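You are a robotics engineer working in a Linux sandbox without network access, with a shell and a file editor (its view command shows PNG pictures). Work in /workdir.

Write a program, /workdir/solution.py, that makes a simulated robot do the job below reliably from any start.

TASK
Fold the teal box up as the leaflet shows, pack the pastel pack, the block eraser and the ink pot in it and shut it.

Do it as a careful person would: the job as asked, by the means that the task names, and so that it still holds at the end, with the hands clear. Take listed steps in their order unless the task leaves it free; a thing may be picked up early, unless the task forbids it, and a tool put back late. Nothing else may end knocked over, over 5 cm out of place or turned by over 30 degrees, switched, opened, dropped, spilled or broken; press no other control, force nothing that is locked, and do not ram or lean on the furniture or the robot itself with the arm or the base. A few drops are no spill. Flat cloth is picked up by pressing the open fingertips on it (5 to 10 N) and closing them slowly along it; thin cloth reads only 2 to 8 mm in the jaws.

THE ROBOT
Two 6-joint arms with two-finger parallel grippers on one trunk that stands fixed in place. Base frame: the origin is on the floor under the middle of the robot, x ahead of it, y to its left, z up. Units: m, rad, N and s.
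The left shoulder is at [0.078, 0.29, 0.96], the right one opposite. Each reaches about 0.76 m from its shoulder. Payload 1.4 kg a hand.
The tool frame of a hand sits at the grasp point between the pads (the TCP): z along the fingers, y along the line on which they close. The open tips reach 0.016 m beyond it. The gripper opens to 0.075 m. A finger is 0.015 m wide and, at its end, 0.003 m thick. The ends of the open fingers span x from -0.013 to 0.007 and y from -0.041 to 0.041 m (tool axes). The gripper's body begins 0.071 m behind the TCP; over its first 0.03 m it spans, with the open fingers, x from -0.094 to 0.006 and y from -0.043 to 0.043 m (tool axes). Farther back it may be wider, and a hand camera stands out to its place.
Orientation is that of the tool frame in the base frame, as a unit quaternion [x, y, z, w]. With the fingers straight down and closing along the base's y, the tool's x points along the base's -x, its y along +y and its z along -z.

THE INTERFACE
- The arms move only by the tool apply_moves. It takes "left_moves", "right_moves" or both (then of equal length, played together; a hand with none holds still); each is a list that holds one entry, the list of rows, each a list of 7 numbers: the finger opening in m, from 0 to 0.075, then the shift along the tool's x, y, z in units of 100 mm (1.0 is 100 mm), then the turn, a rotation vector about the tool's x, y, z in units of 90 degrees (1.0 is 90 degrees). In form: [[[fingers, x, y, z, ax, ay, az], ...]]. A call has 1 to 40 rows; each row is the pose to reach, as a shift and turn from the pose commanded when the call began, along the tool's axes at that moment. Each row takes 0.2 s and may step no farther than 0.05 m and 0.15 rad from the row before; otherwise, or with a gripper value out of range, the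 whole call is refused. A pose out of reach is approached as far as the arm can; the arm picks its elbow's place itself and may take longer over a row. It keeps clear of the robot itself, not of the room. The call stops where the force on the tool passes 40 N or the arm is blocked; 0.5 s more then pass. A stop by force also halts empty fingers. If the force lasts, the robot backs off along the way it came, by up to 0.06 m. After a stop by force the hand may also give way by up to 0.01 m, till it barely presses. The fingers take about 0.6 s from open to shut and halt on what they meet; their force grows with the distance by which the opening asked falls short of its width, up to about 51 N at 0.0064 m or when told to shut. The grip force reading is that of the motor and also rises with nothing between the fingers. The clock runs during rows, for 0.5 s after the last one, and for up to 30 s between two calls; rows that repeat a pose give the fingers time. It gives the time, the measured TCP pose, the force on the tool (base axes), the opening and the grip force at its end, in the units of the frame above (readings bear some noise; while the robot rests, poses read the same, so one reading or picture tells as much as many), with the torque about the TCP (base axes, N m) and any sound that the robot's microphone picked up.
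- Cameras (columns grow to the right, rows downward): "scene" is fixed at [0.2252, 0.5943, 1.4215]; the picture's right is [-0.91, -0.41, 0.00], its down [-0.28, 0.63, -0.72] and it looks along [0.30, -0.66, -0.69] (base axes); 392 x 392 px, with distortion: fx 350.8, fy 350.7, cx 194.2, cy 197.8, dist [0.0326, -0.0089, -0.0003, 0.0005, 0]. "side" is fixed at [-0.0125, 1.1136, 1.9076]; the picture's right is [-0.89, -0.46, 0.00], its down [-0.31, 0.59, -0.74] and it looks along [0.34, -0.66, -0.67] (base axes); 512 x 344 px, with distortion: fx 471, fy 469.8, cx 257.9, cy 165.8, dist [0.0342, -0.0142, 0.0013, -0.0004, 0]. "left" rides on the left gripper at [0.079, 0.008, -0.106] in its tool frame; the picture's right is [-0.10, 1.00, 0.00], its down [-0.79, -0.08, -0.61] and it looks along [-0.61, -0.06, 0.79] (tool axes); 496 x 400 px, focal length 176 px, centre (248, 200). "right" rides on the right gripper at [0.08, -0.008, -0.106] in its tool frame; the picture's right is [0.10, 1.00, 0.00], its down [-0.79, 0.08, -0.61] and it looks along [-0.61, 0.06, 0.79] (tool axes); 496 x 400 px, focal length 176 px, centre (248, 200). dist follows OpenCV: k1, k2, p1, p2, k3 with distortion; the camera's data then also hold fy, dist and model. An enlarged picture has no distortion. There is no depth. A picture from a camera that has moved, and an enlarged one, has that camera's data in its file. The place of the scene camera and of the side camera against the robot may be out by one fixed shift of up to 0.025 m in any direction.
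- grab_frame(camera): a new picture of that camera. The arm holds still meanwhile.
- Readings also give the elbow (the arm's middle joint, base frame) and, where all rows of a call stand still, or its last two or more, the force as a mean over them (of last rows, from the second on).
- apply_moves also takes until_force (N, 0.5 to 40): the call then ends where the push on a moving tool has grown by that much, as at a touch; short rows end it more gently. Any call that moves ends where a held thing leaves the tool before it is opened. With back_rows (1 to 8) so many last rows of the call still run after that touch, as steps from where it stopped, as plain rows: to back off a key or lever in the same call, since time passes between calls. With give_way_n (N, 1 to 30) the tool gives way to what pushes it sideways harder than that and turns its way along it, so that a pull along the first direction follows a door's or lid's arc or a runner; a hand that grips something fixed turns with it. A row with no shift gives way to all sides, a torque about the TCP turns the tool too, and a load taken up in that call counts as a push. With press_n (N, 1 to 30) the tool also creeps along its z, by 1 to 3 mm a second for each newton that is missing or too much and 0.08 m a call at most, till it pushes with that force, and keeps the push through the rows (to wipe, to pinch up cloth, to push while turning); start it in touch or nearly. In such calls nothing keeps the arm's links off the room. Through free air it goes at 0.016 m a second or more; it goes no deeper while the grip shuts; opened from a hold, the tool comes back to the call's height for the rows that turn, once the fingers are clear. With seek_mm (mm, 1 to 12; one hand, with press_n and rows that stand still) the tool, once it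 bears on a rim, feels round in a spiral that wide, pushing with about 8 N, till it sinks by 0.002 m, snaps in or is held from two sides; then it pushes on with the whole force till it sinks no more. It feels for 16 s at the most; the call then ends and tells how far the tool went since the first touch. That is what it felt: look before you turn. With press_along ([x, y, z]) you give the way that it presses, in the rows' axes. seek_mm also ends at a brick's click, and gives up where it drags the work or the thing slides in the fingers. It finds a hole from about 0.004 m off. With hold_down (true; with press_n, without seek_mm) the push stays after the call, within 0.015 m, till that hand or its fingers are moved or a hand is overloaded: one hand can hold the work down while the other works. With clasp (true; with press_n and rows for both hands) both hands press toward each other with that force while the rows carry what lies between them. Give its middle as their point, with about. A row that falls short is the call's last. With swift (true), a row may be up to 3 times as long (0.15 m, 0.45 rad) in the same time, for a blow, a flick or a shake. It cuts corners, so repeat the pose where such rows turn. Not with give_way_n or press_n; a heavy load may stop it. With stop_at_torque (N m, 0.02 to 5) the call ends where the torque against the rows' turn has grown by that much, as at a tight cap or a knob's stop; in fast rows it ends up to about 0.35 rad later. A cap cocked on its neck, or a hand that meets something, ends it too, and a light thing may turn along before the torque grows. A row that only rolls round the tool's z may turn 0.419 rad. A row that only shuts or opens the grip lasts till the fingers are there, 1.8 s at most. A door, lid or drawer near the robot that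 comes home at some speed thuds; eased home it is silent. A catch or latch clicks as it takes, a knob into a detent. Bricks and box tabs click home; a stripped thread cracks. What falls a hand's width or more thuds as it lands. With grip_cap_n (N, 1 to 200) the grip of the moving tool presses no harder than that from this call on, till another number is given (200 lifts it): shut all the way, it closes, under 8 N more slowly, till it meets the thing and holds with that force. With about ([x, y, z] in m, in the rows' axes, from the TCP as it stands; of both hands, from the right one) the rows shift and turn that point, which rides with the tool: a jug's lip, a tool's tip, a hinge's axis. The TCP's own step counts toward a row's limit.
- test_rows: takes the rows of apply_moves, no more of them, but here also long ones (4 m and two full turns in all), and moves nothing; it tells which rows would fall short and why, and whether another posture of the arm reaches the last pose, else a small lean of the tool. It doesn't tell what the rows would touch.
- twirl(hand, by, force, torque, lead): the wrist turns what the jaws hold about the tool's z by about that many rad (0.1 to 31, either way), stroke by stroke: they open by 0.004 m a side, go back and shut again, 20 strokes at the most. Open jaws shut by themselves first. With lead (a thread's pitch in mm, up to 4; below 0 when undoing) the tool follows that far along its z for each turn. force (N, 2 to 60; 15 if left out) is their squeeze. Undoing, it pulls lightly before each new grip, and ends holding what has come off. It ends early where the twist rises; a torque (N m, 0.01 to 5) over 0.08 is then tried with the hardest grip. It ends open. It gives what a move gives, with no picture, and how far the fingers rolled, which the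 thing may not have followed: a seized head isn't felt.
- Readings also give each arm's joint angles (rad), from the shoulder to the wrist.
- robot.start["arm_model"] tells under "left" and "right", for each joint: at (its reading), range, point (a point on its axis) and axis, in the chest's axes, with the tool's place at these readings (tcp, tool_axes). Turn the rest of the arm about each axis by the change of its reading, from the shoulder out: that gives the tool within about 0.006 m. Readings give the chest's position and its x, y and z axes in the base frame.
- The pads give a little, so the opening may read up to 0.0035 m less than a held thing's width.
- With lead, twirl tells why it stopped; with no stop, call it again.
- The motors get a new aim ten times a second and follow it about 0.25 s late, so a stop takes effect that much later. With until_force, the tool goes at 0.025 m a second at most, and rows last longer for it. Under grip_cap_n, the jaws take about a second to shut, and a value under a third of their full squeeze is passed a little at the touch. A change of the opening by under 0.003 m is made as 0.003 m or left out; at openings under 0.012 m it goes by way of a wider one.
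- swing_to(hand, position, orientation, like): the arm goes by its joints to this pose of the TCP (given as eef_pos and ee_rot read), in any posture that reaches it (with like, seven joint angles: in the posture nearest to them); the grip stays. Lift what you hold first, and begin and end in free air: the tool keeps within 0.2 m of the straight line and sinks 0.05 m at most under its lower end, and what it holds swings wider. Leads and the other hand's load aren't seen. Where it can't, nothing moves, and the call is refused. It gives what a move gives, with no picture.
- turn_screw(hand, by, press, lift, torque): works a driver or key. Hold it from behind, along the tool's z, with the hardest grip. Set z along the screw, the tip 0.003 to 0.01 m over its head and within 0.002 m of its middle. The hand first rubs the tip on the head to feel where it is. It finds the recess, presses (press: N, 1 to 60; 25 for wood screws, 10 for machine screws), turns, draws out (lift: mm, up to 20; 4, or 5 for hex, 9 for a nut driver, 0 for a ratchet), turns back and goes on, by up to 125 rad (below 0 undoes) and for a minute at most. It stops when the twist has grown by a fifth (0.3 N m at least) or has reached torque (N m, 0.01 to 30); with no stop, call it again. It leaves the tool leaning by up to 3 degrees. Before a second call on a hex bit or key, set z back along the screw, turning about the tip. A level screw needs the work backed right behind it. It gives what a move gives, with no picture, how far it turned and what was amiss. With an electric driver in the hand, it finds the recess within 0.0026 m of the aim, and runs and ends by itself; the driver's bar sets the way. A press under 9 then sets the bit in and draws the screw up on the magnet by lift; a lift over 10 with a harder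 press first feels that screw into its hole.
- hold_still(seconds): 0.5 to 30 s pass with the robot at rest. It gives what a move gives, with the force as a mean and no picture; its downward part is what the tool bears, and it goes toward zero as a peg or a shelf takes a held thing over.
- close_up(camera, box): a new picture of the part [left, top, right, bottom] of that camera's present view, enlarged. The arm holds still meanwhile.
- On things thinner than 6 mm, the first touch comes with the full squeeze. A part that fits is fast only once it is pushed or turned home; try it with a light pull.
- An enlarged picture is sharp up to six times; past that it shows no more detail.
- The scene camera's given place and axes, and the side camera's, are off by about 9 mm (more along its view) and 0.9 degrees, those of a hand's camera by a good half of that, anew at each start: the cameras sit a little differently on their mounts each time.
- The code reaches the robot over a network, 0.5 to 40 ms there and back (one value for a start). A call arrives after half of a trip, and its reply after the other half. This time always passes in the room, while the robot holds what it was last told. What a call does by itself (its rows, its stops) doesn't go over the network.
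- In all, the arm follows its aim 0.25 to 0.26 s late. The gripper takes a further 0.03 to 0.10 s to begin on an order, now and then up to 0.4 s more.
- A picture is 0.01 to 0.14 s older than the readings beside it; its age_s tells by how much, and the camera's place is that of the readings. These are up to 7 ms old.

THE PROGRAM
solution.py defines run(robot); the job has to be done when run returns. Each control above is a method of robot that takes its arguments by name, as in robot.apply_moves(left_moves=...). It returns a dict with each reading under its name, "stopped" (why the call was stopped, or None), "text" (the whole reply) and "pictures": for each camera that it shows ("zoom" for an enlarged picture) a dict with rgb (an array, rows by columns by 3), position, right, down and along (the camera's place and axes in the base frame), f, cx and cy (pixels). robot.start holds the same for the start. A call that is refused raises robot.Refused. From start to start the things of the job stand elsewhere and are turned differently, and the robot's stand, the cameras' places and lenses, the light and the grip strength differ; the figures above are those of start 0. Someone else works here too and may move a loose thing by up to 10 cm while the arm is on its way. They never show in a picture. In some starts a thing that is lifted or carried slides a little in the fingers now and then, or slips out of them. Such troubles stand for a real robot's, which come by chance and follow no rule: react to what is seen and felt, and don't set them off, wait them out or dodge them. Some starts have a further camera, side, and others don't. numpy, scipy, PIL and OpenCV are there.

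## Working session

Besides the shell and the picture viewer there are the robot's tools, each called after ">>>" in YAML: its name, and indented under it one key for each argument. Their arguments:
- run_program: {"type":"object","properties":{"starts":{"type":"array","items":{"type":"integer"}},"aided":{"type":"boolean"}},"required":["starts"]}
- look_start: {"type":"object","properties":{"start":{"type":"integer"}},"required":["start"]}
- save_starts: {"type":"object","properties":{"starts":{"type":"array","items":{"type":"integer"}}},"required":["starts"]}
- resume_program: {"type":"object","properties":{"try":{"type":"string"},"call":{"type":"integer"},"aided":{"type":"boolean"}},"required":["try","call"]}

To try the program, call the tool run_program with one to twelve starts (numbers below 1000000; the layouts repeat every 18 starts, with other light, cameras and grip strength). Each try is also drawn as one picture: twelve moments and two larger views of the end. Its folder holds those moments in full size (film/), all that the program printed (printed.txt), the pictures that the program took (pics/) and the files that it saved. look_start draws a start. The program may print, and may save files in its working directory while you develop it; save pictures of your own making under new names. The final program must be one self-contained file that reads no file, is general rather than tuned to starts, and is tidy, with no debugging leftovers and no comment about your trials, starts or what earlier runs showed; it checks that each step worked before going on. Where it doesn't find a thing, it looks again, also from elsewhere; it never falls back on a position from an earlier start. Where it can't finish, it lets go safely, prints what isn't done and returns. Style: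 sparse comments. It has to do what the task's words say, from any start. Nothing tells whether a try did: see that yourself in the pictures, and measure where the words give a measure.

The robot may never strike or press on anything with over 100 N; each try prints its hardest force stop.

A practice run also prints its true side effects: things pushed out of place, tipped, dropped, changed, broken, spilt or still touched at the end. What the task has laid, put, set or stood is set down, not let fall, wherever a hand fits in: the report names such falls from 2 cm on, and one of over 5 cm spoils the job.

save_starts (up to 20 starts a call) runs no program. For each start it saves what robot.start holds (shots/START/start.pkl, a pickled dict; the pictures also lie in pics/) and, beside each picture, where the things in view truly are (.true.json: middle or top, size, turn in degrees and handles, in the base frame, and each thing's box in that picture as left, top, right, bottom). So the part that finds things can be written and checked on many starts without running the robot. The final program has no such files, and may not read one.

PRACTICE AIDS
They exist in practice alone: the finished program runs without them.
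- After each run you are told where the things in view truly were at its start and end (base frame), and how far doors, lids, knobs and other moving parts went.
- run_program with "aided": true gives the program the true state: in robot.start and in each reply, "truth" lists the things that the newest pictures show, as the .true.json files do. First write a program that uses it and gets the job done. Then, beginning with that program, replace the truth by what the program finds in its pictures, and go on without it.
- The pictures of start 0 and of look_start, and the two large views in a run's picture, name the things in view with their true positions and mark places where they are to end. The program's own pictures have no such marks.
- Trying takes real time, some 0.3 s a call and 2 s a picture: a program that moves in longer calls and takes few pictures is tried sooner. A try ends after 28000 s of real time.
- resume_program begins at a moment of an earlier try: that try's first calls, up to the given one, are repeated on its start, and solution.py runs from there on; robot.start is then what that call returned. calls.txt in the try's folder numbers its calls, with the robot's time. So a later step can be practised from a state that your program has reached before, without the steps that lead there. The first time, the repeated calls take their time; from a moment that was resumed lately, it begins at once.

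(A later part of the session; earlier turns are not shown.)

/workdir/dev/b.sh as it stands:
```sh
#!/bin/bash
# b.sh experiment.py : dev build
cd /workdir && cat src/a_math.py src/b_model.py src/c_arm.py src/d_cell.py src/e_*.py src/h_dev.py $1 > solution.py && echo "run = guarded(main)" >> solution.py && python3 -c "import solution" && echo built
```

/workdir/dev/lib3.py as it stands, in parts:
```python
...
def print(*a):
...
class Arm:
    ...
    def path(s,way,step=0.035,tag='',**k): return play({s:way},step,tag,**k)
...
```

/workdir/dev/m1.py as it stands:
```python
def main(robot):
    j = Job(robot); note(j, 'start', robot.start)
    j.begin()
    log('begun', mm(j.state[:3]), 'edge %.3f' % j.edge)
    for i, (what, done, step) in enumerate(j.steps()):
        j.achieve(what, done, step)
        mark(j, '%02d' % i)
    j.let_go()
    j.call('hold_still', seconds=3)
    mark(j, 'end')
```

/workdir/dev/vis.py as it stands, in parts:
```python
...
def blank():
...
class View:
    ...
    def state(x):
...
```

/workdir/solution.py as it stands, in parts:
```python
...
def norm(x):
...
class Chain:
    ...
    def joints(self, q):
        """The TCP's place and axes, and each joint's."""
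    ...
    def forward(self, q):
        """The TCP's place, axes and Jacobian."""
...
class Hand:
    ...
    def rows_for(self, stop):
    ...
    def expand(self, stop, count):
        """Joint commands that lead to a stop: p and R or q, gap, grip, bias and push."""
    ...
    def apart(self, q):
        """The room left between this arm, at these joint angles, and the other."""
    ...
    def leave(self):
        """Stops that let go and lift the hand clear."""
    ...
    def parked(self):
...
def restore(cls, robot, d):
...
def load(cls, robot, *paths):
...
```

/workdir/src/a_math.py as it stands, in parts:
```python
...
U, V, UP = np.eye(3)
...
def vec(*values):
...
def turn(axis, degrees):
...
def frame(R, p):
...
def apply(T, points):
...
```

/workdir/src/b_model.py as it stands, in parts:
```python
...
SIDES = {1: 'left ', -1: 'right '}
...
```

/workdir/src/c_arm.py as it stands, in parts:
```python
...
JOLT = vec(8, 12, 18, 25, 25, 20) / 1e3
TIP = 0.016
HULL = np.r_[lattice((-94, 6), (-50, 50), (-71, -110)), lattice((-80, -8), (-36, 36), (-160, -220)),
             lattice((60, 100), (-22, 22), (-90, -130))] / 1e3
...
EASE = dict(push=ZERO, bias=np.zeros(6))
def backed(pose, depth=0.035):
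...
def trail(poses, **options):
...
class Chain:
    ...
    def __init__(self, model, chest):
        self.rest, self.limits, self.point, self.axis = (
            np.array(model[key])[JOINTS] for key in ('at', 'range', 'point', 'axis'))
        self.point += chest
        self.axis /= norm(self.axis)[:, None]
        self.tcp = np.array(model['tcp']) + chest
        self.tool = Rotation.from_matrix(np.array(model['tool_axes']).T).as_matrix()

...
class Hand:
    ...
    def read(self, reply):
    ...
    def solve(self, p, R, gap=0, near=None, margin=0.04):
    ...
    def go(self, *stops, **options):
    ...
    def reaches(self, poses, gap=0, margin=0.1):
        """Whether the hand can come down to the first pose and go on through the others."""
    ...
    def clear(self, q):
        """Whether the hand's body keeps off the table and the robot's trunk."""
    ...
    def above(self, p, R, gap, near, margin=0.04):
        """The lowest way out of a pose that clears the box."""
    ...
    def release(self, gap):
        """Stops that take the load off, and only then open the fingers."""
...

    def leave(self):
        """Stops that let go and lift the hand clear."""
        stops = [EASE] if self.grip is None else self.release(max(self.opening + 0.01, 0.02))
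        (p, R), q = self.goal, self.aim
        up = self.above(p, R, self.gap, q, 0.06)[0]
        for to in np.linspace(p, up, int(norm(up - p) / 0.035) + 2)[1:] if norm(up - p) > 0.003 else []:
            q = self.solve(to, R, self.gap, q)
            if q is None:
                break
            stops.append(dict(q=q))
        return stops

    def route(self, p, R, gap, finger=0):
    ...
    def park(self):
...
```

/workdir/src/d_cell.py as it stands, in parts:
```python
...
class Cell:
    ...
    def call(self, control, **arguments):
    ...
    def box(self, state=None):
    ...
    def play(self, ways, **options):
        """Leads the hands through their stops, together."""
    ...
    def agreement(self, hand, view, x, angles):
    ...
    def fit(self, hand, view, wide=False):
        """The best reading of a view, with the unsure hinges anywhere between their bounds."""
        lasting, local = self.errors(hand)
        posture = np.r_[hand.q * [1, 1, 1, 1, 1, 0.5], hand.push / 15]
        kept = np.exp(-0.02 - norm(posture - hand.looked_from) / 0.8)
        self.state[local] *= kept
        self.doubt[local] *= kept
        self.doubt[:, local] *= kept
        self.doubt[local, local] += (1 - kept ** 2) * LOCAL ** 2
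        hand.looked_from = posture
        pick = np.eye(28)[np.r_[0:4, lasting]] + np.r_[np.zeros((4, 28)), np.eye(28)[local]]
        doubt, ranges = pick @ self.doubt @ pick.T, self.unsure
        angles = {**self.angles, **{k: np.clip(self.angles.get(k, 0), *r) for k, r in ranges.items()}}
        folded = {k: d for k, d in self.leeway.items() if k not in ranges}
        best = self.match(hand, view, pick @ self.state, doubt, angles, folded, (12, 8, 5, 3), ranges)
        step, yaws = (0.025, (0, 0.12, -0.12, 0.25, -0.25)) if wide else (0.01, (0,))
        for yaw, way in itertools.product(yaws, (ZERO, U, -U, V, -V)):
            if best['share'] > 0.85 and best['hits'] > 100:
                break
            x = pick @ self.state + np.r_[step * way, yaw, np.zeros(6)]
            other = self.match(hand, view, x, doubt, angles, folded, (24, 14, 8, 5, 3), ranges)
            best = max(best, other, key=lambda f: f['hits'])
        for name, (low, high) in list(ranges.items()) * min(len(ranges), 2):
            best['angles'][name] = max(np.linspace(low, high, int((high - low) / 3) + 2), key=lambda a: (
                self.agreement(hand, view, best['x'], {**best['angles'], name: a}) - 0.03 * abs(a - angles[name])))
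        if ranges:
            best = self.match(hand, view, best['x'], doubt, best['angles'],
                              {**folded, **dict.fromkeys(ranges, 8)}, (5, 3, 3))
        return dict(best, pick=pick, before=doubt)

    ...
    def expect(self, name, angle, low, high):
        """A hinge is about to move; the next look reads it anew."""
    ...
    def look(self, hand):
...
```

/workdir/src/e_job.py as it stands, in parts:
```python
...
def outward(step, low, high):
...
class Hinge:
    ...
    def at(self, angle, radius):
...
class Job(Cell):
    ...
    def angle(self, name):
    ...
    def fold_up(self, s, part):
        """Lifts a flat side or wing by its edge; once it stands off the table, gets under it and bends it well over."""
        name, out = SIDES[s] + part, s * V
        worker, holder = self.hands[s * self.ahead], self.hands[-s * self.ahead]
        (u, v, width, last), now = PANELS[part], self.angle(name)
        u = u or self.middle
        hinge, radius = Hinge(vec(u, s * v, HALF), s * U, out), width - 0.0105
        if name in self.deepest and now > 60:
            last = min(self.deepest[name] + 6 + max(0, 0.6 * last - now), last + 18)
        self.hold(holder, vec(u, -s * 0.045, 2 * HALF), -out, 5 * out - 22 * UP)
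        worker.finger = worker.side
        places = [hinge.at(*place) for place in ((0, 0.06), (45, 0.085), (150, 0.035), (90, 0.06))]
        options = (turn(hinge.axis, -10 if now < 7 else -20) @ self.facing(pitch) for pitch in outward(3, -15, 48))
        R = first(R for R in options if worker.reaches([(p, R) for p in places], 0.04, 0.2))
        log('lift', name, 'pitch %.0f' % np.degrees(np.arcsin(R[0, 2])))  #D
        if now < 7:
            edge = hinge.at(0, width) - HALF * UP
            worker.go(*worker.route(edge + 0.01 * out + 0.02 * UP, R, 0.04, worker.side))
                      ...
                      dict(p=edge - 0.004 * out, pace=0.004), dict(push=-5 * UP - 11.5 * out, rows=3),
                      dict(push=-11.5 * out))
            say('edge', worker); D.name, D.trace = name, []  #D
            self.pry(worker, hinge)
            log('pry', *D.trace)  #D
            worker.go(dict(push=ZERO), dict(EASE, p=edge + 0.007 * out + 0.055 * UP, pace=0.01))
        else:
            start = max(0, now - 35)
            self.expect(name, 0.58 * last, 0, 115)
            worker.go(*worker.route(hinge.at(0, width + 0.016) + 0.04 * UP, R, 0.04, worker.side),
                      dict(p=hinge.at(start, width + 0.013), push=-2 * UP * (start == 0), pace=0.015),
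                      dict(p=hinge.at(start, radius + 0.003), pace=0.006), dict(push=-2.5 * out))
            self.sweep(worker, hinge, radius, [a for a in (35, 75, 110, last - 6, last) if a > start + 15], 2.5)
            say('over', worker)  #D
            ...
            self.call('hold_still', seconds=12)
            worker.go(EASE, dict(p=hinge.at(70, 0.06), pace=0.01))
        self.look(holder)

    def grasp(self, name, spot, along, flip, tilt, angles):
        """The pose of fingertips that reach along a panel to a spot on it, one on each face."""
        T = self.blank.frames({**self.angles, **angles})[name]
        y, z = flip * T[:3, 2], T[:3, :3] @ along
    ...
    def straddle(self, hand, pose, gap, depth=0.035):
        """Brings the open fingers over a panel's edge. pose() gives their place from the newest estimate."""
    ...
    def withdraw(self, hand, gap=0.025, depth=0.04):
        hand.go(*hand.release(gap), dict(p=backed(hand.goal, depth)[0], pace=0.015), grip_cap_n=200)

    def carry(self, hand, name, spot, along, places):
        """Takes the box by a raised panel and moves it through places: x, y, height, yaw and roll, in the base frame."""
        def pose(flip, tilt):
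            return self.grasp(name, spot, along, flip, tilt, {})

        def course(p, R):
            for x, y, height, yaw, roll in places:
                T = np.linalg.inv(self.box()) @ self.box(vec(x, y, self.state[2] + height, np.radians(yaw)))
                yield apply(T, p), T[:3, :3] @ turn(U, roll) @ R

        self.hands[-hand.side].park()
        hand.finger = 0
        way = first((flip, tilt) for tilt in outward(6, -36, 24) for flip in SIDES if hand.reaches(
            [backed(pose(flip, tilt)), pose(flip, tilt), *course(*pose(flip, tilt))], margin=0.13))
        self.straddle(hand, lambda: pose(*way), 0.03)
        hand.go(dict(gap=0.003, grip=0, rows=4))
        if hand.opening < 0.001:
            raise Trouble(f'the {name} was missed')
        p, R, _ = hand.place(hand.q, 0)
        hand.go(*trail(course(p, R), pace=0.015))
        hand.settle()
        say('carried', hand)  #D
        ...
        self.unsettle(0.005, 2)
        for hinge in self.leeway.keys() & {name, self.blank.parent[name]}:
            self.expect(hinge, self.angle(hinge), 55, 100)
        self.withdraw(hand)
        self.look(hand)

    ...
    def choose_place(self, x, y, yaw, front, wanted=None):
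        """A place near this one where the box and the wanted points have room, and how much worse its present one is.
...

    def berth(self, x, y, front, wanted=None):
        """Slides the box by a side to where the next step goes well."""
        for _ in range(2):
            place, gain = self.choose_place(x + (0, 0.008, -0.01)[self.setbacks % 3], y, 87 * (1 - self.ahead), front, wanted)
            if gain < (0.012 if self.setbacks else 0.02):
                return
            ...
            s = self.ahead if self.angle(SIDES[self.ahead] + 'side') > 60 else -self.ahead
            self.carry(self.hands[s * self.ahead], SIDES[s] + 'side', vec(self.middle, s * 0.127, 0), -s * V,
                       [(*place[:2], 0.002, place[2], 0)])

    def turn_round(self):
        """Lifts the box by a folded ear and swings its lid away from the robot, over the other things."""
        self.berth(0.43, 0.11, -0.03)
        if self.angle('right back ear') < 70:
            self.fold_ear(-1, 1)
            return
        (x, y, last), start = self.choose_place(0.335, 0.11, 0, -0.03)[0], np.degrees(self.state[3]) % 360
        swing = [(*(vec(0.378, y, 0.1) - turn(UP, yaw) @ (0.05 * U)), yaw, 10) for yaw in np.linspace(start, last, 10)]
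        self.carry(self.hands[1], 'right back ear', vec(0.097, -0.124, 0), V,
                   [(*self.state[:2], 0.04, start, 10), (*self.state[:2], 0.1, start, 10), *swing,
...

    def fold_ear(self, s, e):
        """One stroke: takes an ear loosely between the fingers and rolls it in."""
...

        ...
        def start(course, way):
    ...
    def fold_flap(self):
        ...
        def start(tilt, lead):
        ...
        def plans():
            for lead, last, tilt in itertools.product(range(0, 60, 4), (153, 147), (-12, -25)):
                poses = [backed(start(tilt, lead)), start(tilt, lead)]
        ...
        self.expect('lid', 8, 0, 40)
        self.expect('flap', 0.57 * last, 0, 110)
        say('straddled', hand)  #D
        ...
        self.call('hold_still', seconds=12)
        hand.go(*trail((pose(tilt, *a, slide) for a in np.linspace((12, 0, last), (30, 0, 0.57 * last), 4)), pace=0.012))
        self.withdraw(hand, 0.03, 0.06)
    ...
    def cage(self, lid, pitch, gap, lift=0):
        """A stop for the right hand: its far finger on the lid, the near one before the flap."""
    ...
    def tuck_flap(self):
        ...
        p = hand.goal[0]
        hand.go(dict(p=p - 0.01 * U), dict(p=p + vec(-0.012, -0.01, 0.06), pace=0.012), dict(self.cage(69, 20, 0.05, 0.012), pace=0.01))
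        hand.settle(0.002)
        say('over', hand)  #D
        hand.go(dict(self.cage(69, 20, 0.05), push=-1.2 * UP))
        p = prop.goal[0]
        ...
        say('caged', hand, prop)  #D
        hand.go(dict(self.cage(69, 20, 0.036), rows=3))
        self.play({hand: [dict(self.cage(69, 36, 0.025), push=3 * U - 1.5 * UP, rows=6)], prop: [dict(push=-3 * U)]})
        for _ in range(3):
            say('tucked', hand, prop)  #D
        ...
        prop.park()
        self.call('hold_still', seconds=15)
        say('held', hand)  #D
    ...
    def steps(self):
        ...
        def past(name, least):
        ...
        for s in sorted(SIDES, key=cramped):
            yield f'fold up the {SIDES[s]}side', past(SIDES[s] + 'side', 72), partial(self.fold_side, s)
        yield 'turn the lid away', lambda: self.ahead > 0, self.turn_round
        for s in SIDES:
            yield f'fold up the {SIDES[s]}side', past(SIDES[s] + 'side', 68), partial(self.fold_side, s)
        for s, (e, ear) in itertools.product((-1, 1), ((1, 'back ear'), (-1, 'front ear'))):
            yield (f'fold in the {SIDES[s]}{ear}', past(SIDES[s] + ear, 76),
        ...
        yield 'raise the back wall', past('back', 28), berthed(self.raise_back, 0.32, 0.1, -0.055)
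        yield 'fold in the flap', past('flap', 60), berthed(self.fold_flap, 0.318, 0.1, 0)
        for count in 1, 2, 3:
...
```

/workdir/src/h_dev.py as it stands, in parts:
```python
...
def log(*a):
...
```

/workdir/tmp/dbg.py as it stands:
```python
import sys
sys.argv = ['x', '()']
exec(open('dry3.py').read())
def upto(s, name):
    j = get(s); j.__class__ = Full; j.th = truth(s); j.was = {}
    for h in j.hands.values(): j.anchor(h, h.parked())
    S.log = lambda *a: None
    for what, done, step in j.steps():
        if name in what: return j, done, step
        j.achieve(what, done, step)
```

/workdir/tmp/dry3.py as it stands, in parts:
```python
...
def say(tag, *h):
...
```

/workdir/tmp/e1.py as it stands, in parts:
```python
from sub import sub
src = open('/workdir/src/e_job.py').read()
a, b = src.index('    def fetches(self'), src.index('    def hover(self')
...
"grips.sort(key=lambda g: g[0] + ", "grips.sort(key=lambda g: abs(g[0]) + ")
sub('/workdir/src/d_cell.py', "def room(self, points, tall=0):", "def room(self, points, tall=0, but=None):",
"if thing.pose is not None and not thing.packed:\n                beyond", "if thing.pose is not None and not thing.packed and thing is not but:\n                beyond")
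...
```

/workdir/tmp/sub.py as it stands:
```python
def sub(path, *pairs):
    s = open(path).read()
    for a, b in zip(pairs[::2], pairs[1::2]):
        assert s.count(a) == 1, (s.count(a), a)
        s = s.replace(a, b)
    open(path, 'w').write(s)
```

View /workdir/tmp/v.png

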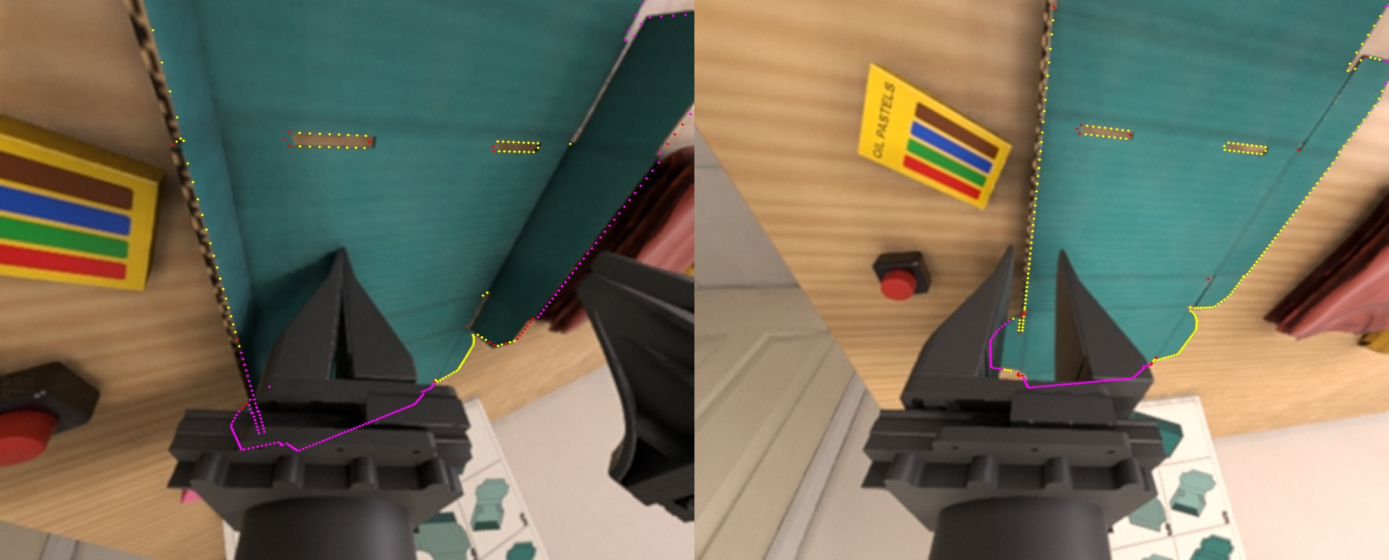

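```bash
cd /workdir/runs && ls 055_start4/film; sed -n 30,40p 055_start4/calls.txt; cd ../tmp && cat > f2.py <<'EOF'
import sys; sys.path.insert(0, '/workdir')
from solution import *
import solution as S
S.log = print
d = pickle.load(open('/workdir/runs/055_start4/state_00.pkl', 'rb'))
j = restore(Job, None, d)
h = j.hands[-1]
print('q', np.degrees(h.q), 'aim', np.degrees(h.aim), 'told', np.degrees(h.told)); print(np.degrees(h.chain.limits).T)
stops = h.leave() + [dict(q=h.parked())]
for s in stops:
    n = h.rows_for(s); c = h.expand(s, n)
    for k in c:
        p, R, _ = h.chain.forward(k[:6]); print(np.degrees(k[:6]).round(0), p, 'apart %.3f' % h.apart(k[:6]))
    print('--')
EOF
python3 f2.py
```

```text
00_0s.png
01_6s.png
02_11s.png
03_17s.png
04_24s.png
05_29s.png
06_38s.png
07_45s.png
08_61s.png
09_70s.png
10_76s.png
11_76s.png
30 48.8 s apply_moves
31 61.4 s hold_still
32 63.3 s apply_moves
33 63.3 s grab_frame
34 70.0 s apply_moves
35 70.7 s swing_to
36 72.3 s apply_moves
37 74.8 s apply_moves
38 75.7 s swing_to
q [32.937 89.468  9.862 61.981 71.96  23.096] aim [32.973 86.895 13.699 59.016 74.202 23.087] told [34.507 98.78  14.01  64.542 76.721 21.601]
[[-148.  -88.    2.  -88.    2. -118.]
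 [ 173.  118.  175.   88.  178.  118.]]
[34. 97. 14. 64. 76. 22.] [0.451 0.033 0.662] apart 0.145
[34. 95. 14. 63. 76. 22.] [0.464 0.041 0.678] apart 0.140
[34. 93. 14. 62. 75. 22.] [0.477 0.048 0.696] apart 0.136
[33. 92. 13. 61. 75. 22.] [0.489 0.055 0.714] apart 0.134
[33. 90. 13. 59. 74. 22.] [0.501 0.061 0.733] apart 0.133
[33. 88. 13. 58. 74. 23.] [0.512 0.066 0.753] apart 0.130
--
[33. 75. 30. 53. 73. 22.] [0.509 0.063 0.795] apart 0.125
--
[33. 69. 35. 55. 73. 22.] [0.497 0.055 0.82 ] apart 0.130
--
[32. 65. 38. 57. 73. 22.] [0.491 0.05  0.846] apart 0.138
--
[29. 60. 43. 59. 76. 19.] [0.504 0.004 0.861] apart 0.181
[25. 56. 47. 60. 77. 16.] [ 0.51  -0.039  0.876] apart 0.223
[21. 51. 51. 62. 78. 13.] [ 0.51  -0.082  0.892] apart 0.265
[17. 47. 55. 64. 79.  9.] [ 0.506 -0.124  0.906] apart 0.306
[13. 42. 60. 66. 80.  6.] [ 0.497 -0.165  0.92 ] apart 0.346
[ 9. 38. 64. 68. 81.  3.] [ 0.483 -0.204  0.933] apart 0.384
[ 5. 34. 68. 70. 83. -0.] [ 0.466 -0.241  0.946] apart 0.420
[ 1. 29. 73. 71. 84. -3.] [ 0.444 -0.275  0.957] apart 0.453
[-3. 25. 77. 73. 85. -7.] [ 0.42  -0.306  0.967] apart 0.483
[ -6.  20.  81.  75.  86. -10.] [ 0.392 -0.333  0.976] apart 0.511
[-10.  16.  86.  77.  87. -13.] [ 0.362 -0.356  0.984] apart 0.536
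[-14.  11.  90.  79.  88. -16.] [ 0.331 -0.375  0.991] apart 0.549
[-18.   7.  94.  81.  89. -19.] [ 0.298 -0.391  0.996] apart 0.552
[-22.   2.  99.  83.  90. -23.] [ 0.265 -0.402  1.   ] apart 0.553
--
```

```bash
cd /workdir/runs/055_start4/film && python3 -c "
import cv2, numpy as np
ims = [cv2.imread(f) for f in ('08_61s.png', '09_70s.png', '10_76s.png')]
print(ims[0].shape)
cv2.imwrite('/workdir/tmp/v.png', np.hstack(ims))"
```

```text
(400, 640, 3)
```

View /workdir/tmp/v.png

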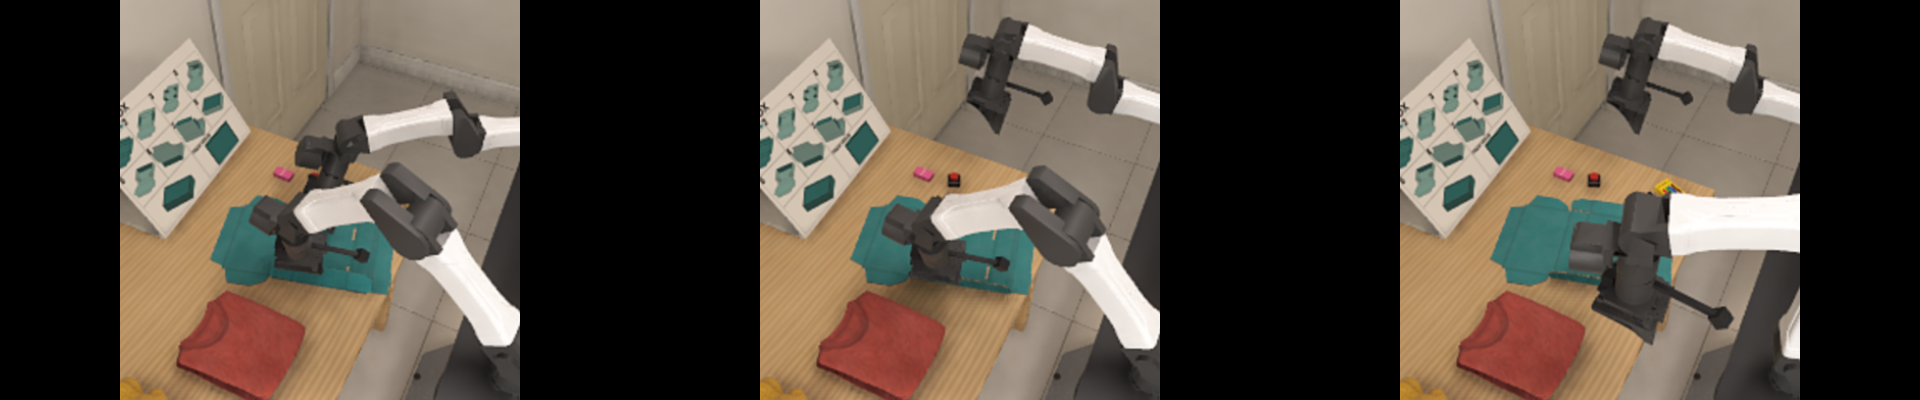

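```bash
cd /workdir && cat > dev/x8.py <<'EOF'
def main(robot):
    for k in ('right_eef_pos', 'right_joint angles', 'right_force', 'left_joint angles'):
        log(k, np.degrees(robot.start[k]).round(0) if 'joint' in k else robot.start[k])
    log(robot.start['text'][:300])
EOF
dev/b.sh dev/x8.py
```

```text
built
```

>>> resume_program:
  try: "055_start4"
  call: 34

```text
start 4: the program ran to its end; ended at 70 s after 0 calls; force stops 0; side effects: none; picture: runs/056_start4/film.png
truly, at the start (base frame, m): teal box middle [0.5, 0.12, 0.741], turned -74.0 degrees; pastel pack middle [0.429, -0.11, 0.748], turned -114.0 degrees; teal box inside top [0.501, 0.12, 0.743], turned -74.0 degrees; block eraser middle [0.705, -0.044, 0.748], turned -92.0 degrees; ink pot middle [0.622, -0.057, 0.755], turned -64.0 degrees; teal box right front ear middle [0.448, -0.023, 0.741], turned to -0.0 degrees (shut 90.0, open 0.0); teal box inner wall middle [0.37, 0.083, 0.741], turned to 0.0 degrees (shut 90.0, open 0.0); teal box left front ear middle [0.382, 0.214, 0.741], turned to -0.0 degrees (shut 90.0, open 0.0); teal box wall top middle [0.393, 0.09, 0.741], turned to -0.0 degrees (shut 90.0, open 0.0); teal box front wall middle [0.417, 0.096, 0.741], turned to -0.0 degrees (shut 90.0, open 0.0); teal box right side middle [0.533, 0.001, 0.741], turned to 0.0 degrees (shut 90.0, open 0.0); teal box left side middle [0.466, 0.238, 0.741], turned to 0.0 degrees (shut 90.0, open 0.0); teal box right back ear middle [0.615, 0.024, 0.741], turned to 0.0 degrees (shut 90.0, open 0.0); teal box left back ear middle [0.548, 0.261, 0.741], turned to 0.0 degrees (shut 90.0, open 0.0); teal box back wall middle [0.582, 0.143, 0.741], turned to -0.0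 degrees (shut 90.0, open 0.0); folded red t-shirt middle [0.545, 0.42, 0.771], turned -89.0 degrees
truly, at the end (base frame, m): teal box middle [0.499, 0.119, 0.742], turned -74.0 degrees; pastel pack middle [0.429, -0.11, 0.748], turned -114.0 degrees; teal box inside top [0.501, 0.12, 0.743], turned -74.0 degrees; block eraser middle [0.705, -0.044, 0.748], turned -92.0 degrees; ink pot middle [0.622, -0.057, 0.755], turned -64.0 degrees; teal box left side middle [0.471, 0.221, 0.763], turned to 79.6 degrees (shut 90.0, open 0.0); teal box left front ear middle [0.386, 0.197, 0.763], turned to -0.5 degrees (shut 90.0, open 0.0); teal box left back ear middle [0.553, 0.244, 0.763], turned to -0.5 degrees (shut 90.0, open 0.0); teal box front wall middle [0.417, 0.096, 0.742], turned to 0.0 degrees (shut 90.0, open 0.0); teal box back wall middle [0.582, 0.143, 0.742], turned to -0.0 degrees (shut 90.0, open 0.0); teal box wall top middle [0.393, 0.089, 0.742], turned to -0.0 degrees (shut 90.0, open 0.0); teal box inner wall middle [0.369, 0.083, 0.742], turned to -0.0 degrees (shut 90.0, open 0.0); teal box left lid wing middle [0.631, 0.274, 0.742], turned to 0.0 degrees (shut 90.0, open 0.0); teal box right side middle [0.532, 0.001, 0.742], turned to 0.0 degrees (shut 90.0, open 0.0); teal box lid middle [0.659, 0.164, 0.742], turned to -0.0 degrees (shut 90.0, open 0.0); folded red t-shirt middle [0.545, 0.42, 0.771], turned -89.0 degrees
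truly, parts that move: teal box right front ear turns from 90 (shut) to 0 (open) degrees: -0 at the start, -0 to -0 on the way, -0 at the end; teal box inner wall turns from 90 (shut) to 0 (open) degrees: 0 at the start, 0 to 0 on the way, -0 at the end; teal box left front ear turns from 90 (shut) to 0 (open) degrees: -0 at the start, -0.5 to -0 on the way, -0.5 at the end; teal box wall top turns from 90 (shut) to 0 (open) degrees: -0 at the start, -0 to -0 on the way, -0 at the end; teal box front wall turns from 90 (shut) to 0 (open) degrees: -0 at the start, -0 to -0 on the way, 0 at the end; teal box right side turns from 90 (shut) to 0 (open) degrees: 0 at the start, 0 to 0 on the way, 0 at the end; teal box left side turns from 90 (shut) to 0 (open) degrees: 0 at the start, 0 to 134.4 on the way, 79.6 at the end; teal box right back ear turns from 90 (shut) to 0 (open) degrees: 0 at the start, 0 to 0 on the way, 0 at the end
```

```bash
cd /workdir && cat runs/056_start4/log.txt; cat runs/055_start4/log.txt | tail -5
```

```text
right_eef_pos [0.5512, -0.1725, 0.8721]
right_joint angles [11. 75.  0.  8. 87. 80.  5.]
right_force [1.3, 0.9, 0.5]
left_joint angles [ 1. 41.  0. 89. 43. 71. 21.]
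t: 70.0
left_eef_pos: [0.4659, 0.2215, 0.8179]
left_ee_rot: [-0.16, 0.971, -0.175, 0.027]
left_force: [-0.8, 0.4, 0.5]
left_torque: [0.0, 0.01, 0.03]
left_opening: 0.04
left_finger_force: 0.0
left_joint angles: [0.023, 0.721, 0.0, 1.546, 0.752, 1.236, 0.37]
left_elbow: [0.254, 0.2962, 1.1579]
right_
MARK 00 33 t63 {'LS': 80}
berth 360,120 0.0 gain 0.181
   >> 34 stopped in row 24 (right hand): the arm was blocked; the commanded pose is now the measured one
34 !! fold up the right side: a move was cut short  | 
TROUBLE the right hand does not reach 38 
```

```bash
cd /workdir/tmp && cat > f3.py <<'EOF'
import sys; sys.path.insert(0, '/workdir')
from solution import *
d = pickle.load(open('/workdir/runs/055_start4/state_00.pkl', 'rb'))
j = restore(Job, None, d)
h = j.hands[-1]
for e in range(2, 50, 4):
    q = np.radians([33, 80, e, 60, 75, 20.])
    p, R, pts, ax = h.chain.joints(q)
    J = h.chain.forward(q)[2]
    print(e, '%.4f' % norm(pts[3] - pts[1]), '%.5f' % np.linalg.det(J))
EOF
python3 f3.py
```

```text
2 0.5135 0.00734
6 0.5151 0.00488
10 0.5160 0.00237
14 0.5162 -0.00015
18 0.5159 -0.00266
22 0.5149 -0.00512
26 0.5133 -0.00750
30 0.5111 -0.00978
34 0.5082 -0.01193
38 0.5047 -0.01392
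42 0.5006 -0.01574
46 0.4959 -0.01736
```

```bash
cd /workdir/tmp && grep -E "MARK (1[0-3])" ../runs/055_start{0,7,15}/log.txt | cut -c1-60; grep -E "tucked| in r" ../runs/055_start15/log.txt | head -3 | cut -c1-150; cat > e2.py <<'EOF'
from sub import sub
A, E, C = '/workdir/src/c_arm.py', '/workdir/src/e_job.py', '/workdir/src/d_cell.py'
sub(A, '''        self.point += chest
''', '''        self.point += chest
        self.limits[2, 0] = STRETCHED
''', "TIP = 0.016\n", "STRETCHED = 0.38\nTIP = 0.016\n",
'''    def leave(self):
        """Stops that let go and lift the hand clear."""
        stops = [EASE] if self.grip is None else self.release(max(self.opening + 0.01, 0.02))
        (p, R), q = self.goal, self.aim
        up = self.above(p, R, self.gap, q, 0.06)[0]
        for to in np.linspace(p, up, int(norm(up - p) / 0.035) + 2)[1:] if norm(up - p) > 0.003 else []:
            q = self.solve(to, R, self.gap, q)
            if q is None:
                break
            stops.append(dict(q=q))
        return stops
''', '''    def toward(self, end, step):
        """Stops that lead straight toward a place, as far as the arm reaches."""
        (p, R), q = self.goal, self.aim
        for to in np.linspace(p, end, int(norm(end - p) / step) + 2)[1:]:
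            q = self.solve(to, R, self.gap, q)
            if q is None:
                return
            yield dict(q=q)

    def leave(self):
        """Stops that let go and lift the hand clear."""
        stops = [EASE] if self.grip is None else self.release(max(self.opening + 0.01, 0.02))
        return [*stops, *self.toward(self.above(*self.goal, self.gap, self.aim, 0.06)[0], 0.035)]
''')
sub(E, "hand.go(*hand.release(gap), dict(p=backed(hand.goal, depth)[0], pace=0.015), grip_cap_n=200)",
 "hand.go(*hand.release(gap), *hand.toward(backed(hand.goal, depth)[0], 0.015), grip_cap_n=200)",
'''        if name in self.deepest and now > 60:
            last = min(self.deepest[name] + 6 + max(0, 0.6 * last - now), last + 18)
''', '''        if part == 'wing' and name in self.deepest and now > 60:
            last = min(self.deepest[name] + 6 + max(0, 0.6 * last - now), last + 18)
''',
'''            worker.go(EASE, dict(p=hinge.at(70, 0.06), pace=0.01))
        self.look(holder)
''', '''            worker.go(EASE, dict(p=hinge.at(70, 0.06), pace=0.01))
        self.look(holder)
        if now >= 7 and abs(self.angle(name) - 0.6 * last) > 7:
            self.expect(name, 0.6 * last, 0, 115)
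            self.look(worker)
''',
"self.expect(name, 0.58 * last, 0, 115)", "self.expect(name, 0.6 * last, 0, 115)",
'''        """Takes the box by a raised panel and moves it through places: x, y, height, yaw and roll, in the base frame."""
        def pose(flip, tilt):
            return self.grasp(name, spot, along, flip, tilt, {})

        def course(p, R):
            for x, y, height, yaw, roll in places:
                T = np.linalg.inv(self.box()) @ self.box(vec(x, y, self.state[2] + height, np.radians(yaw)))
                yield apply(T, p), T[:3, :3] @ turn(U, roll) @ R
''', '''        """Takes the box by a side and slides it through places: x, y, yaw, and how far it rears up on its front edge."""
        name, edge = SIDES[s] + 'side', -0.157 * U

        def pose(flip, tilt):
            return self.grasp(name, vec(u, s * 0.127, 0), -s * V, flip, tilt, angles or {})

        def course(p, R):
            for x, y, yaw, pitch in places:
                T = np.linalg.inv(self.box()) @ self.box(vec(x, y, self.state[2] + 0.002, np.radians(yaw)))
                yield apply(T, edge + turn(V, -pitch) @ (p - edge)), T[:3, :3] @ turn(V, -pitch) @ R
''', "def carry(self, hand, name, spot, along, places):", "def carry(self, hand, s, u, places, angles=None):",
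'''        self.straddle(hand, lambda: pose(*way), 0.03)
        hand.go(dict(gap=0.003, grip=0, rows=4))
''', '''        self.straddle(hand, lambda: pose(*way), 0.04)
        hand.go(dict(gap=0.003, grip=0, rows=5))
''',
'''        hand.go(*trail(course(p, R), pace=0.015))
''', '''        hand.go(*trail(course(p, R), pace=0.015)) if len(places) < 3 else [(hand.go(*trail([c], pace=0.015)), say('swing', hand)) for c in list(course(p, R))]  #D
''',
'''        for hinge in self.leeway.keys() & {name, self.blank.parent[name]}:
            self.expect(hinge, self.angle(hinge), 55, 100)
''', '''        if name in self.leeway:
            self.expect(name, self.angle(name), 55, 100)
''',
'''            self.carry(self.hands[s * self.ahead], SIDES[s] + 'side', vec(self.middle, s * 0.127, 0), -s * V,
                       [(*place[:2], 0.002, place[2], 0)])
''', '''            self.carry(self.hands[s * self.ahead], s, self.middle, [(*place, 0)])
''', "def berth(self, x, y, front, wanted=None):", "def berth(self, x, y, front, wanted=None, yaw=None):",
'''        for _ in range(2):
            place, gain = self.choose_place(x + (0, 0.008, -0.01)[self.setbacks % 3], y, 87 * (1 - self.ahead), front, wanted)
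''', '''        x, yaw = x + (0, 0.008, -0.01)[self.setbacks % 3], yaw or 87 * (1 - self.ahead)
        for _ in range(2):
            place, gain = self.choose_place(x, y, yaw, front, wanted)
''')
src = open(E).read()
a, b = src.index('    def turn_round(self'), src.index('    def fold_ear(self')
src = src[:a] + '''    def turn_round(self):
        """Rears the box up on its front edge and swings the lid away from the robot, over the things to be packed."""
        self.berth(0.41, 0.11, -0.03, yaw=201)
        (x, y, last), start = self.choose_place(0.34, 0.11, 0, -0.03)[0], np.degrees(self.state[3]) % 360
        yaws = np.linspace(start, last + 360, 9)
        swing = zip(np.interp(yaws, (start, 250, 320), (self.state[0], 0.355, x)), [y] * 9, yaws, [13] * 9)
        self.carry(self.hands[1], 1, 0.04, [(*self.state[:2], start, 13), *swing, (x, y, last, 0)], {'left side': 95})

''' + src[b:]
open(E, 'w').write(src)
sub(E, '''        for s in SIDES:
            yield f'fold up the {SIDES[s]}side', past(SIDES[s] + 'side', 68), partial(self.fold_side, s)
''', '', "past(SIDES[s] + 'side', 72)", "past(SIDES[s] + 'side', 66)",
"(153, 147), (-12, -25)", "(120,), (-12, -25)", "self.expect('flap', 0.57 * last, 0, 110)", "self.expect('flap', 0.52 * last, 0, 110)",
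"(30, 0, 0.57 * last)", "(30, 0, 0.52 * last)", "past('flap', 60)", "past('flap', 48)",
"dict(self.cage(69, 20, 0.05, 0.012), pace=0.01))", "dict(self.cage(69, 10, 0.06, 0.012), pace=0.01))",
"hand.go(dict(self.cage(69, 20, 0.05), push=-1.2 * UP))", "hand.go(dict(self.cage(69, 10, 0.06), push=-1.2 * UP))",
'''        hand.go(dict(self.cage(69, 20, 0.036), rows=3))
        self.play({hand: [dict(self.cage(69, 36, 0.025), push=3 * U - 1.5 * UP, rows=6)], prop: [dict(push=-3 * U)]})
''', '''        hand.go(dict(self.cage(69, 12, 0.038), rows=4))
        say('touch', hand, prop)  #D
        self.play({hand: [dict(self.cage(69, 36, 0.025), push=3 * U - 1.5 * UP, rows=8)], prop: [dict(push=-3 * U)]})
''', "self.call('hold_still', seconds=15)", "self.call('hold_still', seconds=6)")
sub(C, '''        for name, (low, high) in list(ranges.items()) * min(len(ranges), 2):
            best['angles'][name] = max(np.linspace(low, high, int((high - low) / 3) + 2), key=lambda a: (
                self.agreement(hand, view, best['x'], {**best['angles'], name: a}) - 0.03 * abs(a - angles[name])))
''', '''        pairs = [(self.blank.parent[k], k) for k in ranges if self.blank.parent[k] in ranges and len(ranges) < 4]
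        for names in pairs + [(k,) for k in ranges] * min(len(ranges), 2):
            scans = (np.linspace(*ranges[k], int(np.ptp(ranges[k]) / (1 + 2 * len(names))) + 2) for k in names)
            best['angles'] = max(({**best['angles'], **dict(zip(names, a))} for a in itertools.product(*scans)), key=lambda a: (
                self.agreement(hand, view, best['x'], a) - 0.04 * sum(abs(a[k] - angles[k]) for k in names)))
''')
EOF
python3 e2.py && ../dev/b.sh dev/m1.py && (python3 dry3.py "(8,)" v > o1.txt 2>&1 & python3 dry3.py "(12,4)" v > o2.txt 2>&1; wait; cat o1.txt o2.txt | cut -c1-200)
```

```text
../runs/055_start0/log.txt:MARK 10 255 t520 {'top': 86, 'fro
../runs/055_start0/log.txt:MARK 11 298 t617 {'top': 86, 'fro
../runs/055_start0/log.txt:MARK 12 313 t662 {'top': 86, 'fro
../runs/055_start0/log.txt:MARK 13 332 t711 {'top': 86, 'fro
../runs/055_start7/log.txt:MARK 10 281 t559 {'front': 89, 't
../runs/055_start7/log.txt:MARK 11 325 t659 {'front': 89, 't
../runs/055_start7/log.txt:MARK 12 340 t704 {'front': 89, 't
../runs/055_start7/log.txt:MARK 13 366 t764 {'front': 89, 't
../runs/055_start15/log.txt:MARK 10 248 t493 {'front': 89, '
../runs/055_start15/log.txt:MARK 11 369 t733 {'front': 89, '
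../runs/055_start15/log.txt:MARK 12 386 t778 {'front': 89, '
../runs/055_start15/log.txt:MARK 13 402 t819 {'front': 89, '
   >> 311 stopped in row 3 (right hand): the arm was blocked; the commanded pose is now the measured one
   >> 393 stopped in row 8 (left hand): the held thing left the tool; the commanded pose is now the measured one
   >> 399 stopped in row 8 (left hand): the held thing left the tool; the commanded pose is now the measured one
built
== 8 edge 0.195
    the left side 73/99 berth 430,110 174.0 gain 0.130
    !! turn the lid away: no hand reaches
  FAIL turn the lid away  ['berth 410,120 201.0 gain 0.084']
== 12 edge 0.160
   the right side 73/99 berth 420,50 174.0 gain 0.026
    !! turn the lid away: no hand reaches
  FAIL turn the lid away  ['berth 410,110 195.0 gain 0.095']
== 4 edge 0.320
   the right side 73/79 berth 360,120 0.0 gain 0.179
   right back ear 27/71  0,150 (80, 1, 0)
   ight front ear 56/12  20,150 (80, -1, -12)
    left back ear 11/53  0,125 (80, -1, 0);  91,150 (80, 1, 0)
   left front ear 18/12  40,100 (80, -1, 0);  57,150 (80, 1, 0)
   the front wall 30/26 berth 430,130 0.0 gain 0.161; (-1, 8) 62.0 0; berth 395,110 0.0 gain 0.043; 0
    the left wing 67/50 berth 312,90 0.0 gain 0.082
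    the back wall 21/46 berth 380,100 0.0 gain 0.140; (5, 56)
   ld in the flap 40/54 berth 318,100 0.0 gain 0.056; -25 48 120 0
   ack the things 99/52 berth 385,120 0.0 gain 0.221; pastel pack 6 45 -22/0 0/0
   ack the things 99/99 ink pot 6 32 26/32 -255/32
   ack the things 99/58 block eraser 3 0 -232/39 -232/39; block eraser 6 28 -232/20 75/20
```

```bash
cd /workdir/tmp && cat > f4.py <<'EOF'
exec(open('dbg.py').read())
j, done, step = upto(8, 'turn')
self = j; hand = j.hands[1]; hand.finger = 0
j.berth(0.41, 0.11, -0.03, yaw=201); j.hands[-1].park()
print(j.state[:4])
(x, y, last), start = self.choose_place(0.34, 0.11, 0, -0.03)[0], np.degrees(self.state[3]) % 360
yaws = np.linspace(start, last + 360, 9)
swing = list(zip(np.interp(yaws, (start, 250, 320), (self.state[0], 0.355, x)), [y] * 9, yaws, [13] * 9))
places = [(*self.state[:2], start, 0), *swing, (x, y, last, 0)]
edge = -0.157 * U
for u in (0.04,):
  for side in 95, 85:
    for flip in (1, -1):
      for tilt in (-24, -12, 0, 12):
        p, R = self.grasp('left side', vec(u, 0.127, 0), -V, flip, tilt, {'left side': side})
        out = []; q = None
        for x, y, yaw, pitch in places:
            T = np.linalg.inv(self.box()) @ self.box(vec(x, y, self.state[2] + 0.002, np.radians(yaw)))
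            pose = apply(T, edge + turn(V, -pitch) @ (p - edge)), T[:3, :3] @ turn(V, -pitch) @ R
            q1 = hand.solve(*pose, 0, q, 0.0)
            if q1 is None: out.append('X'); continue
            q = q1; m = np.minimum(q - hand.chain.limits[:, 0], hand.chain.limits[:, 1] - q)
            out.append('%d:%d%s' % (m.argmin() + 1, np.degrees(m.min()), '' if hand.clear(q) else 'k'))
        print(u, side, flip, tilt, *out)
EOF
python3 f4.py
```

```text
[ 0.41   0.12   0.742 -2.775]
0.04 95 1 -24 6:52 4:37 4:34 6:17 6:0 X X X X X X
0.04 95 1 -12 4:48 4:26 4:29 6:22 6:5 X X X X X X
0.04 95 1 0 4:37 4:12 4:23 6:27 6:10 X X X X X X
0.04 95 1 12 4:23 X 4:14 6:32 6:14 6:-3 X X X X X
0.04 95 -1 -24 X X 6:7 6:28 6:49 5:63 3:54 3:43 3:35 3:31 3:44
0.04 95 -1 -12 X X 6:15 6:34 4:47 4:56 4:64 3:57 3:49 3:44 3:58
0.04 95 -1 0 6:6 X 6:21 4:34 4:40 4:44 4:48 4:51 4:53 4:53 4:43
0.04 95 -1 12 6:11 6:7 6:26 4:32 4:31 4:31 4:31 4:33 4:35 4:38 4:27
0.04 85 1 -24 4:40 4:20 4:14 4:12 6:4 X X X X X X
0.04 85 1 -12 4:30 4:5 4:7 4:14 6:9 X X X X X X
0.04 85 1 0 4:19 X 4:-1 4:14 6:13 6:-2 X X X X X
0.04 85 1 12 4:2 X X 4:13 6:17 6:0 X X X X X
0.04 85 -1 -24 X X X 4:11 4:33 4:52 5:62 3:48 3:36 3:27 3:40
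0.04 85 -1 -12 6:4 X 4:-2 4:13 4:27 4:40 4:52 3:62 3:50 3:40 3:54
0.04 85 -1 0 6:8 X 4:7 4:14 4:21 4:29 4:37 4:45 4:52 3:54 4:47
0.04 85 -1 12 6:12 6:6 4:13 4:12 4:13 4:16 4:21 4:28 4:35 4:41 4:30
```

```bash
cd /workdir/tmp && sed -i 's/^j.berth(0.41.*/j.state[[0,1,3]] = eval(os.environ["P"]); j.state[3] = np.radians(j.state[3]); j.hands[-1].park()/; s/^exec(open/import os\nexec(open/; s/for side in 95, 85/for side in 95, 102/; s/for flip in (1, -1)/for flip in (-1,)/; s/(-24, -12, 0, 12)/(12, 18, 24, 30)/' f4.py && P="0.41,0.11,195" python3 f4.py && P="0.385,0.11,195" python3 f4.py
```

```text
[0.41  0.11  0.742 3.403]
0.04 95 -1 12 6:6 X 6:21 4:32 4:31 4:31 4:31 4:33 4:35 4:38 4:27
0.04 95 -1 18 6:8 6:4 6:24 4:31 4:27 4:24 4:23 4:24 4:27 4:30 4:18
0.04 95 -1 24 6:10 6:6 6:26 4:30 4:22 4:16 4:13 4:14 4:18 4:22 4:10
0.04 95 -1 30 6:11 6:8 6:28 4:28 4:17 4:7 4:2 4:4 4:8 4:15 4:0
0.04 102 -1 12 6:6 X 6:23 6:42 4:43 4:40 4:38 4:36 4:35 4:34 4:23
0.04 102 -1 18 6:8 6:4 6:25 4:43 4:38 4:33 4:29 4:27 4:26 4:27 4:15
0.04 102 -1 24 6:9 6:7 6:28 4:42 4:33 4:25 4:19 4:17 4:17 4:19 4:6
0.04 102 -1 30 6:11 6:9 6:30 4:39 4:27 4:16 4:9 4:6 4:8 4:12 X
[0.385 0.11  0.742 3.403]
0.04 95 -1 12 6:9 6:4 6:23 4:33 4:31 4:31 4:31 4:33 4:35 4:38 4:27
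0.04 95 -1 18 6:11 6:6 6:25 4:32 4:27 4:24 4:23 4:24 4:27 4:30 4:18
0.04 95 -1 24 6:13 6:9 6:28 4:30 4:22 4:16 4:13 4:14 4:18 4:22 4:10
0.04 95 -1 30 6:15 6:11 6:30 4:28 4:17 4:7 4:2 4:4 4:8 4:15 4:0
0.04 102 -1 12 6:8 6:4 6:24 6:42 4:43 4:40 4:38 4:36 4:35 4:34 4:23
0.04 102 -1 18 6:11 6:7 6:27 4:44 4:38 4:33 4:29 4:27 4:26 4:27 4:15
0.04 102 -1 24 6:13 6:9 6:29 4:42 4:33 4:25 4:19 4:17 4:17 4:19 4:6
0.04 102 -1 30 6:14 6:12 6:32 4:39 4:27 4:16 4:9 4:6 4:8 4:12 X
```

```bash
cd /workdir/tmp && cat > e3.py <<'EOF'
from sub import sub
E = '/workdir/src/e_job.py'
sub(E, '''        yaws = np.linspace(start, last + 360, 9)
        swing = zip(np.interp(yaws, (start, 250, 320), (self.state[0], 0.355, x)), [y] * 9, yaws, [13] * 9)
        self.carry(self.hands[1], 1, 0.04, [(*self.state[:2], start, 13), *swing, (x, y, last, 0)], {'left side': 95})
''', '''        corners = vec((*self.state[:2], start, 5), (0.405, 0.11, 225, 12), (0.36, 0.105, 265, 13), (x, 0.11, 320, 13),
                      (x, y, 360 + last, 11))
        swing = [place for a, b in zip(corners, corners[1:]) for place in np.linspace(a, b, 3, endpoint=False)]
        self.carry(self.hands[1], 1, 0.04, [*swing, corners[-1], (x, y, last, 0)], {'left side': 97})
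''', "*course(*pose(flip, tilt))], margin=0.13))", "*course(*pose(flip, tilt))], margin=0.11))", "outward(6, -36, 24)", "outward(6, -36, 30)")
EOF
python3 e3.py && ../dev/b.sh dev/m1.py && (python3 dry3.py "(8,)" v > o1.txt 2>&1 & python3 dry3.py "(12,)" v > o2.txt 2>&1; wait; cat o1.txt o2.txt | cut -c1-200)
```

```text
built
== 8 edge 0.195
    the left side 73/99 berth 430,110 174.0 gain 0.130
   n the lid away 99/87 berth 410,120 201.0 gain 0.084
   right back ear 27/69 berth 365,110 0.0 gain 0.025;  0,150 (80, 1, 0)
   ight front ear 33/6  20,55 (80, 1, 0);  71,150 (80, -1, 0)
    left back ear 13/52  0,125 (80, -1, 0);  91,150 (80, 1, 0)
   left front ear 20/27  0,100 (80, -1, 12);  57,150 (80, 1, 0)
   the front wall 28/13 (-1, 8) 62.0 0.06; berth 385,110 0.0 gain 0.020; 0
    the left wing 67/46 berth 312,90 0.0 gain 0.081
    the back wall 20/5 (5, 44)
   ld in the flap 49/12 -25 48 120 0
   ack the things 99/26 berth 365,100 0.0 gain 0.056; pastel pack 3 0 -63/0 -63/0; pastel pack 6 45 -63/0 75/0
   ack the things 99/99 block eraser 6 28 14/12 75/12
   ack the things 99/29 ink pot 6 32 65/12 15/12
== 12 edge 0.160
   the right side 73/99 berth 420,50 174.0 gain 0.026
    !! turn the lid away: no hand reaches
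  FAIL turn the lid away  ['berth 410,110 195.0 gain 0.095']
```

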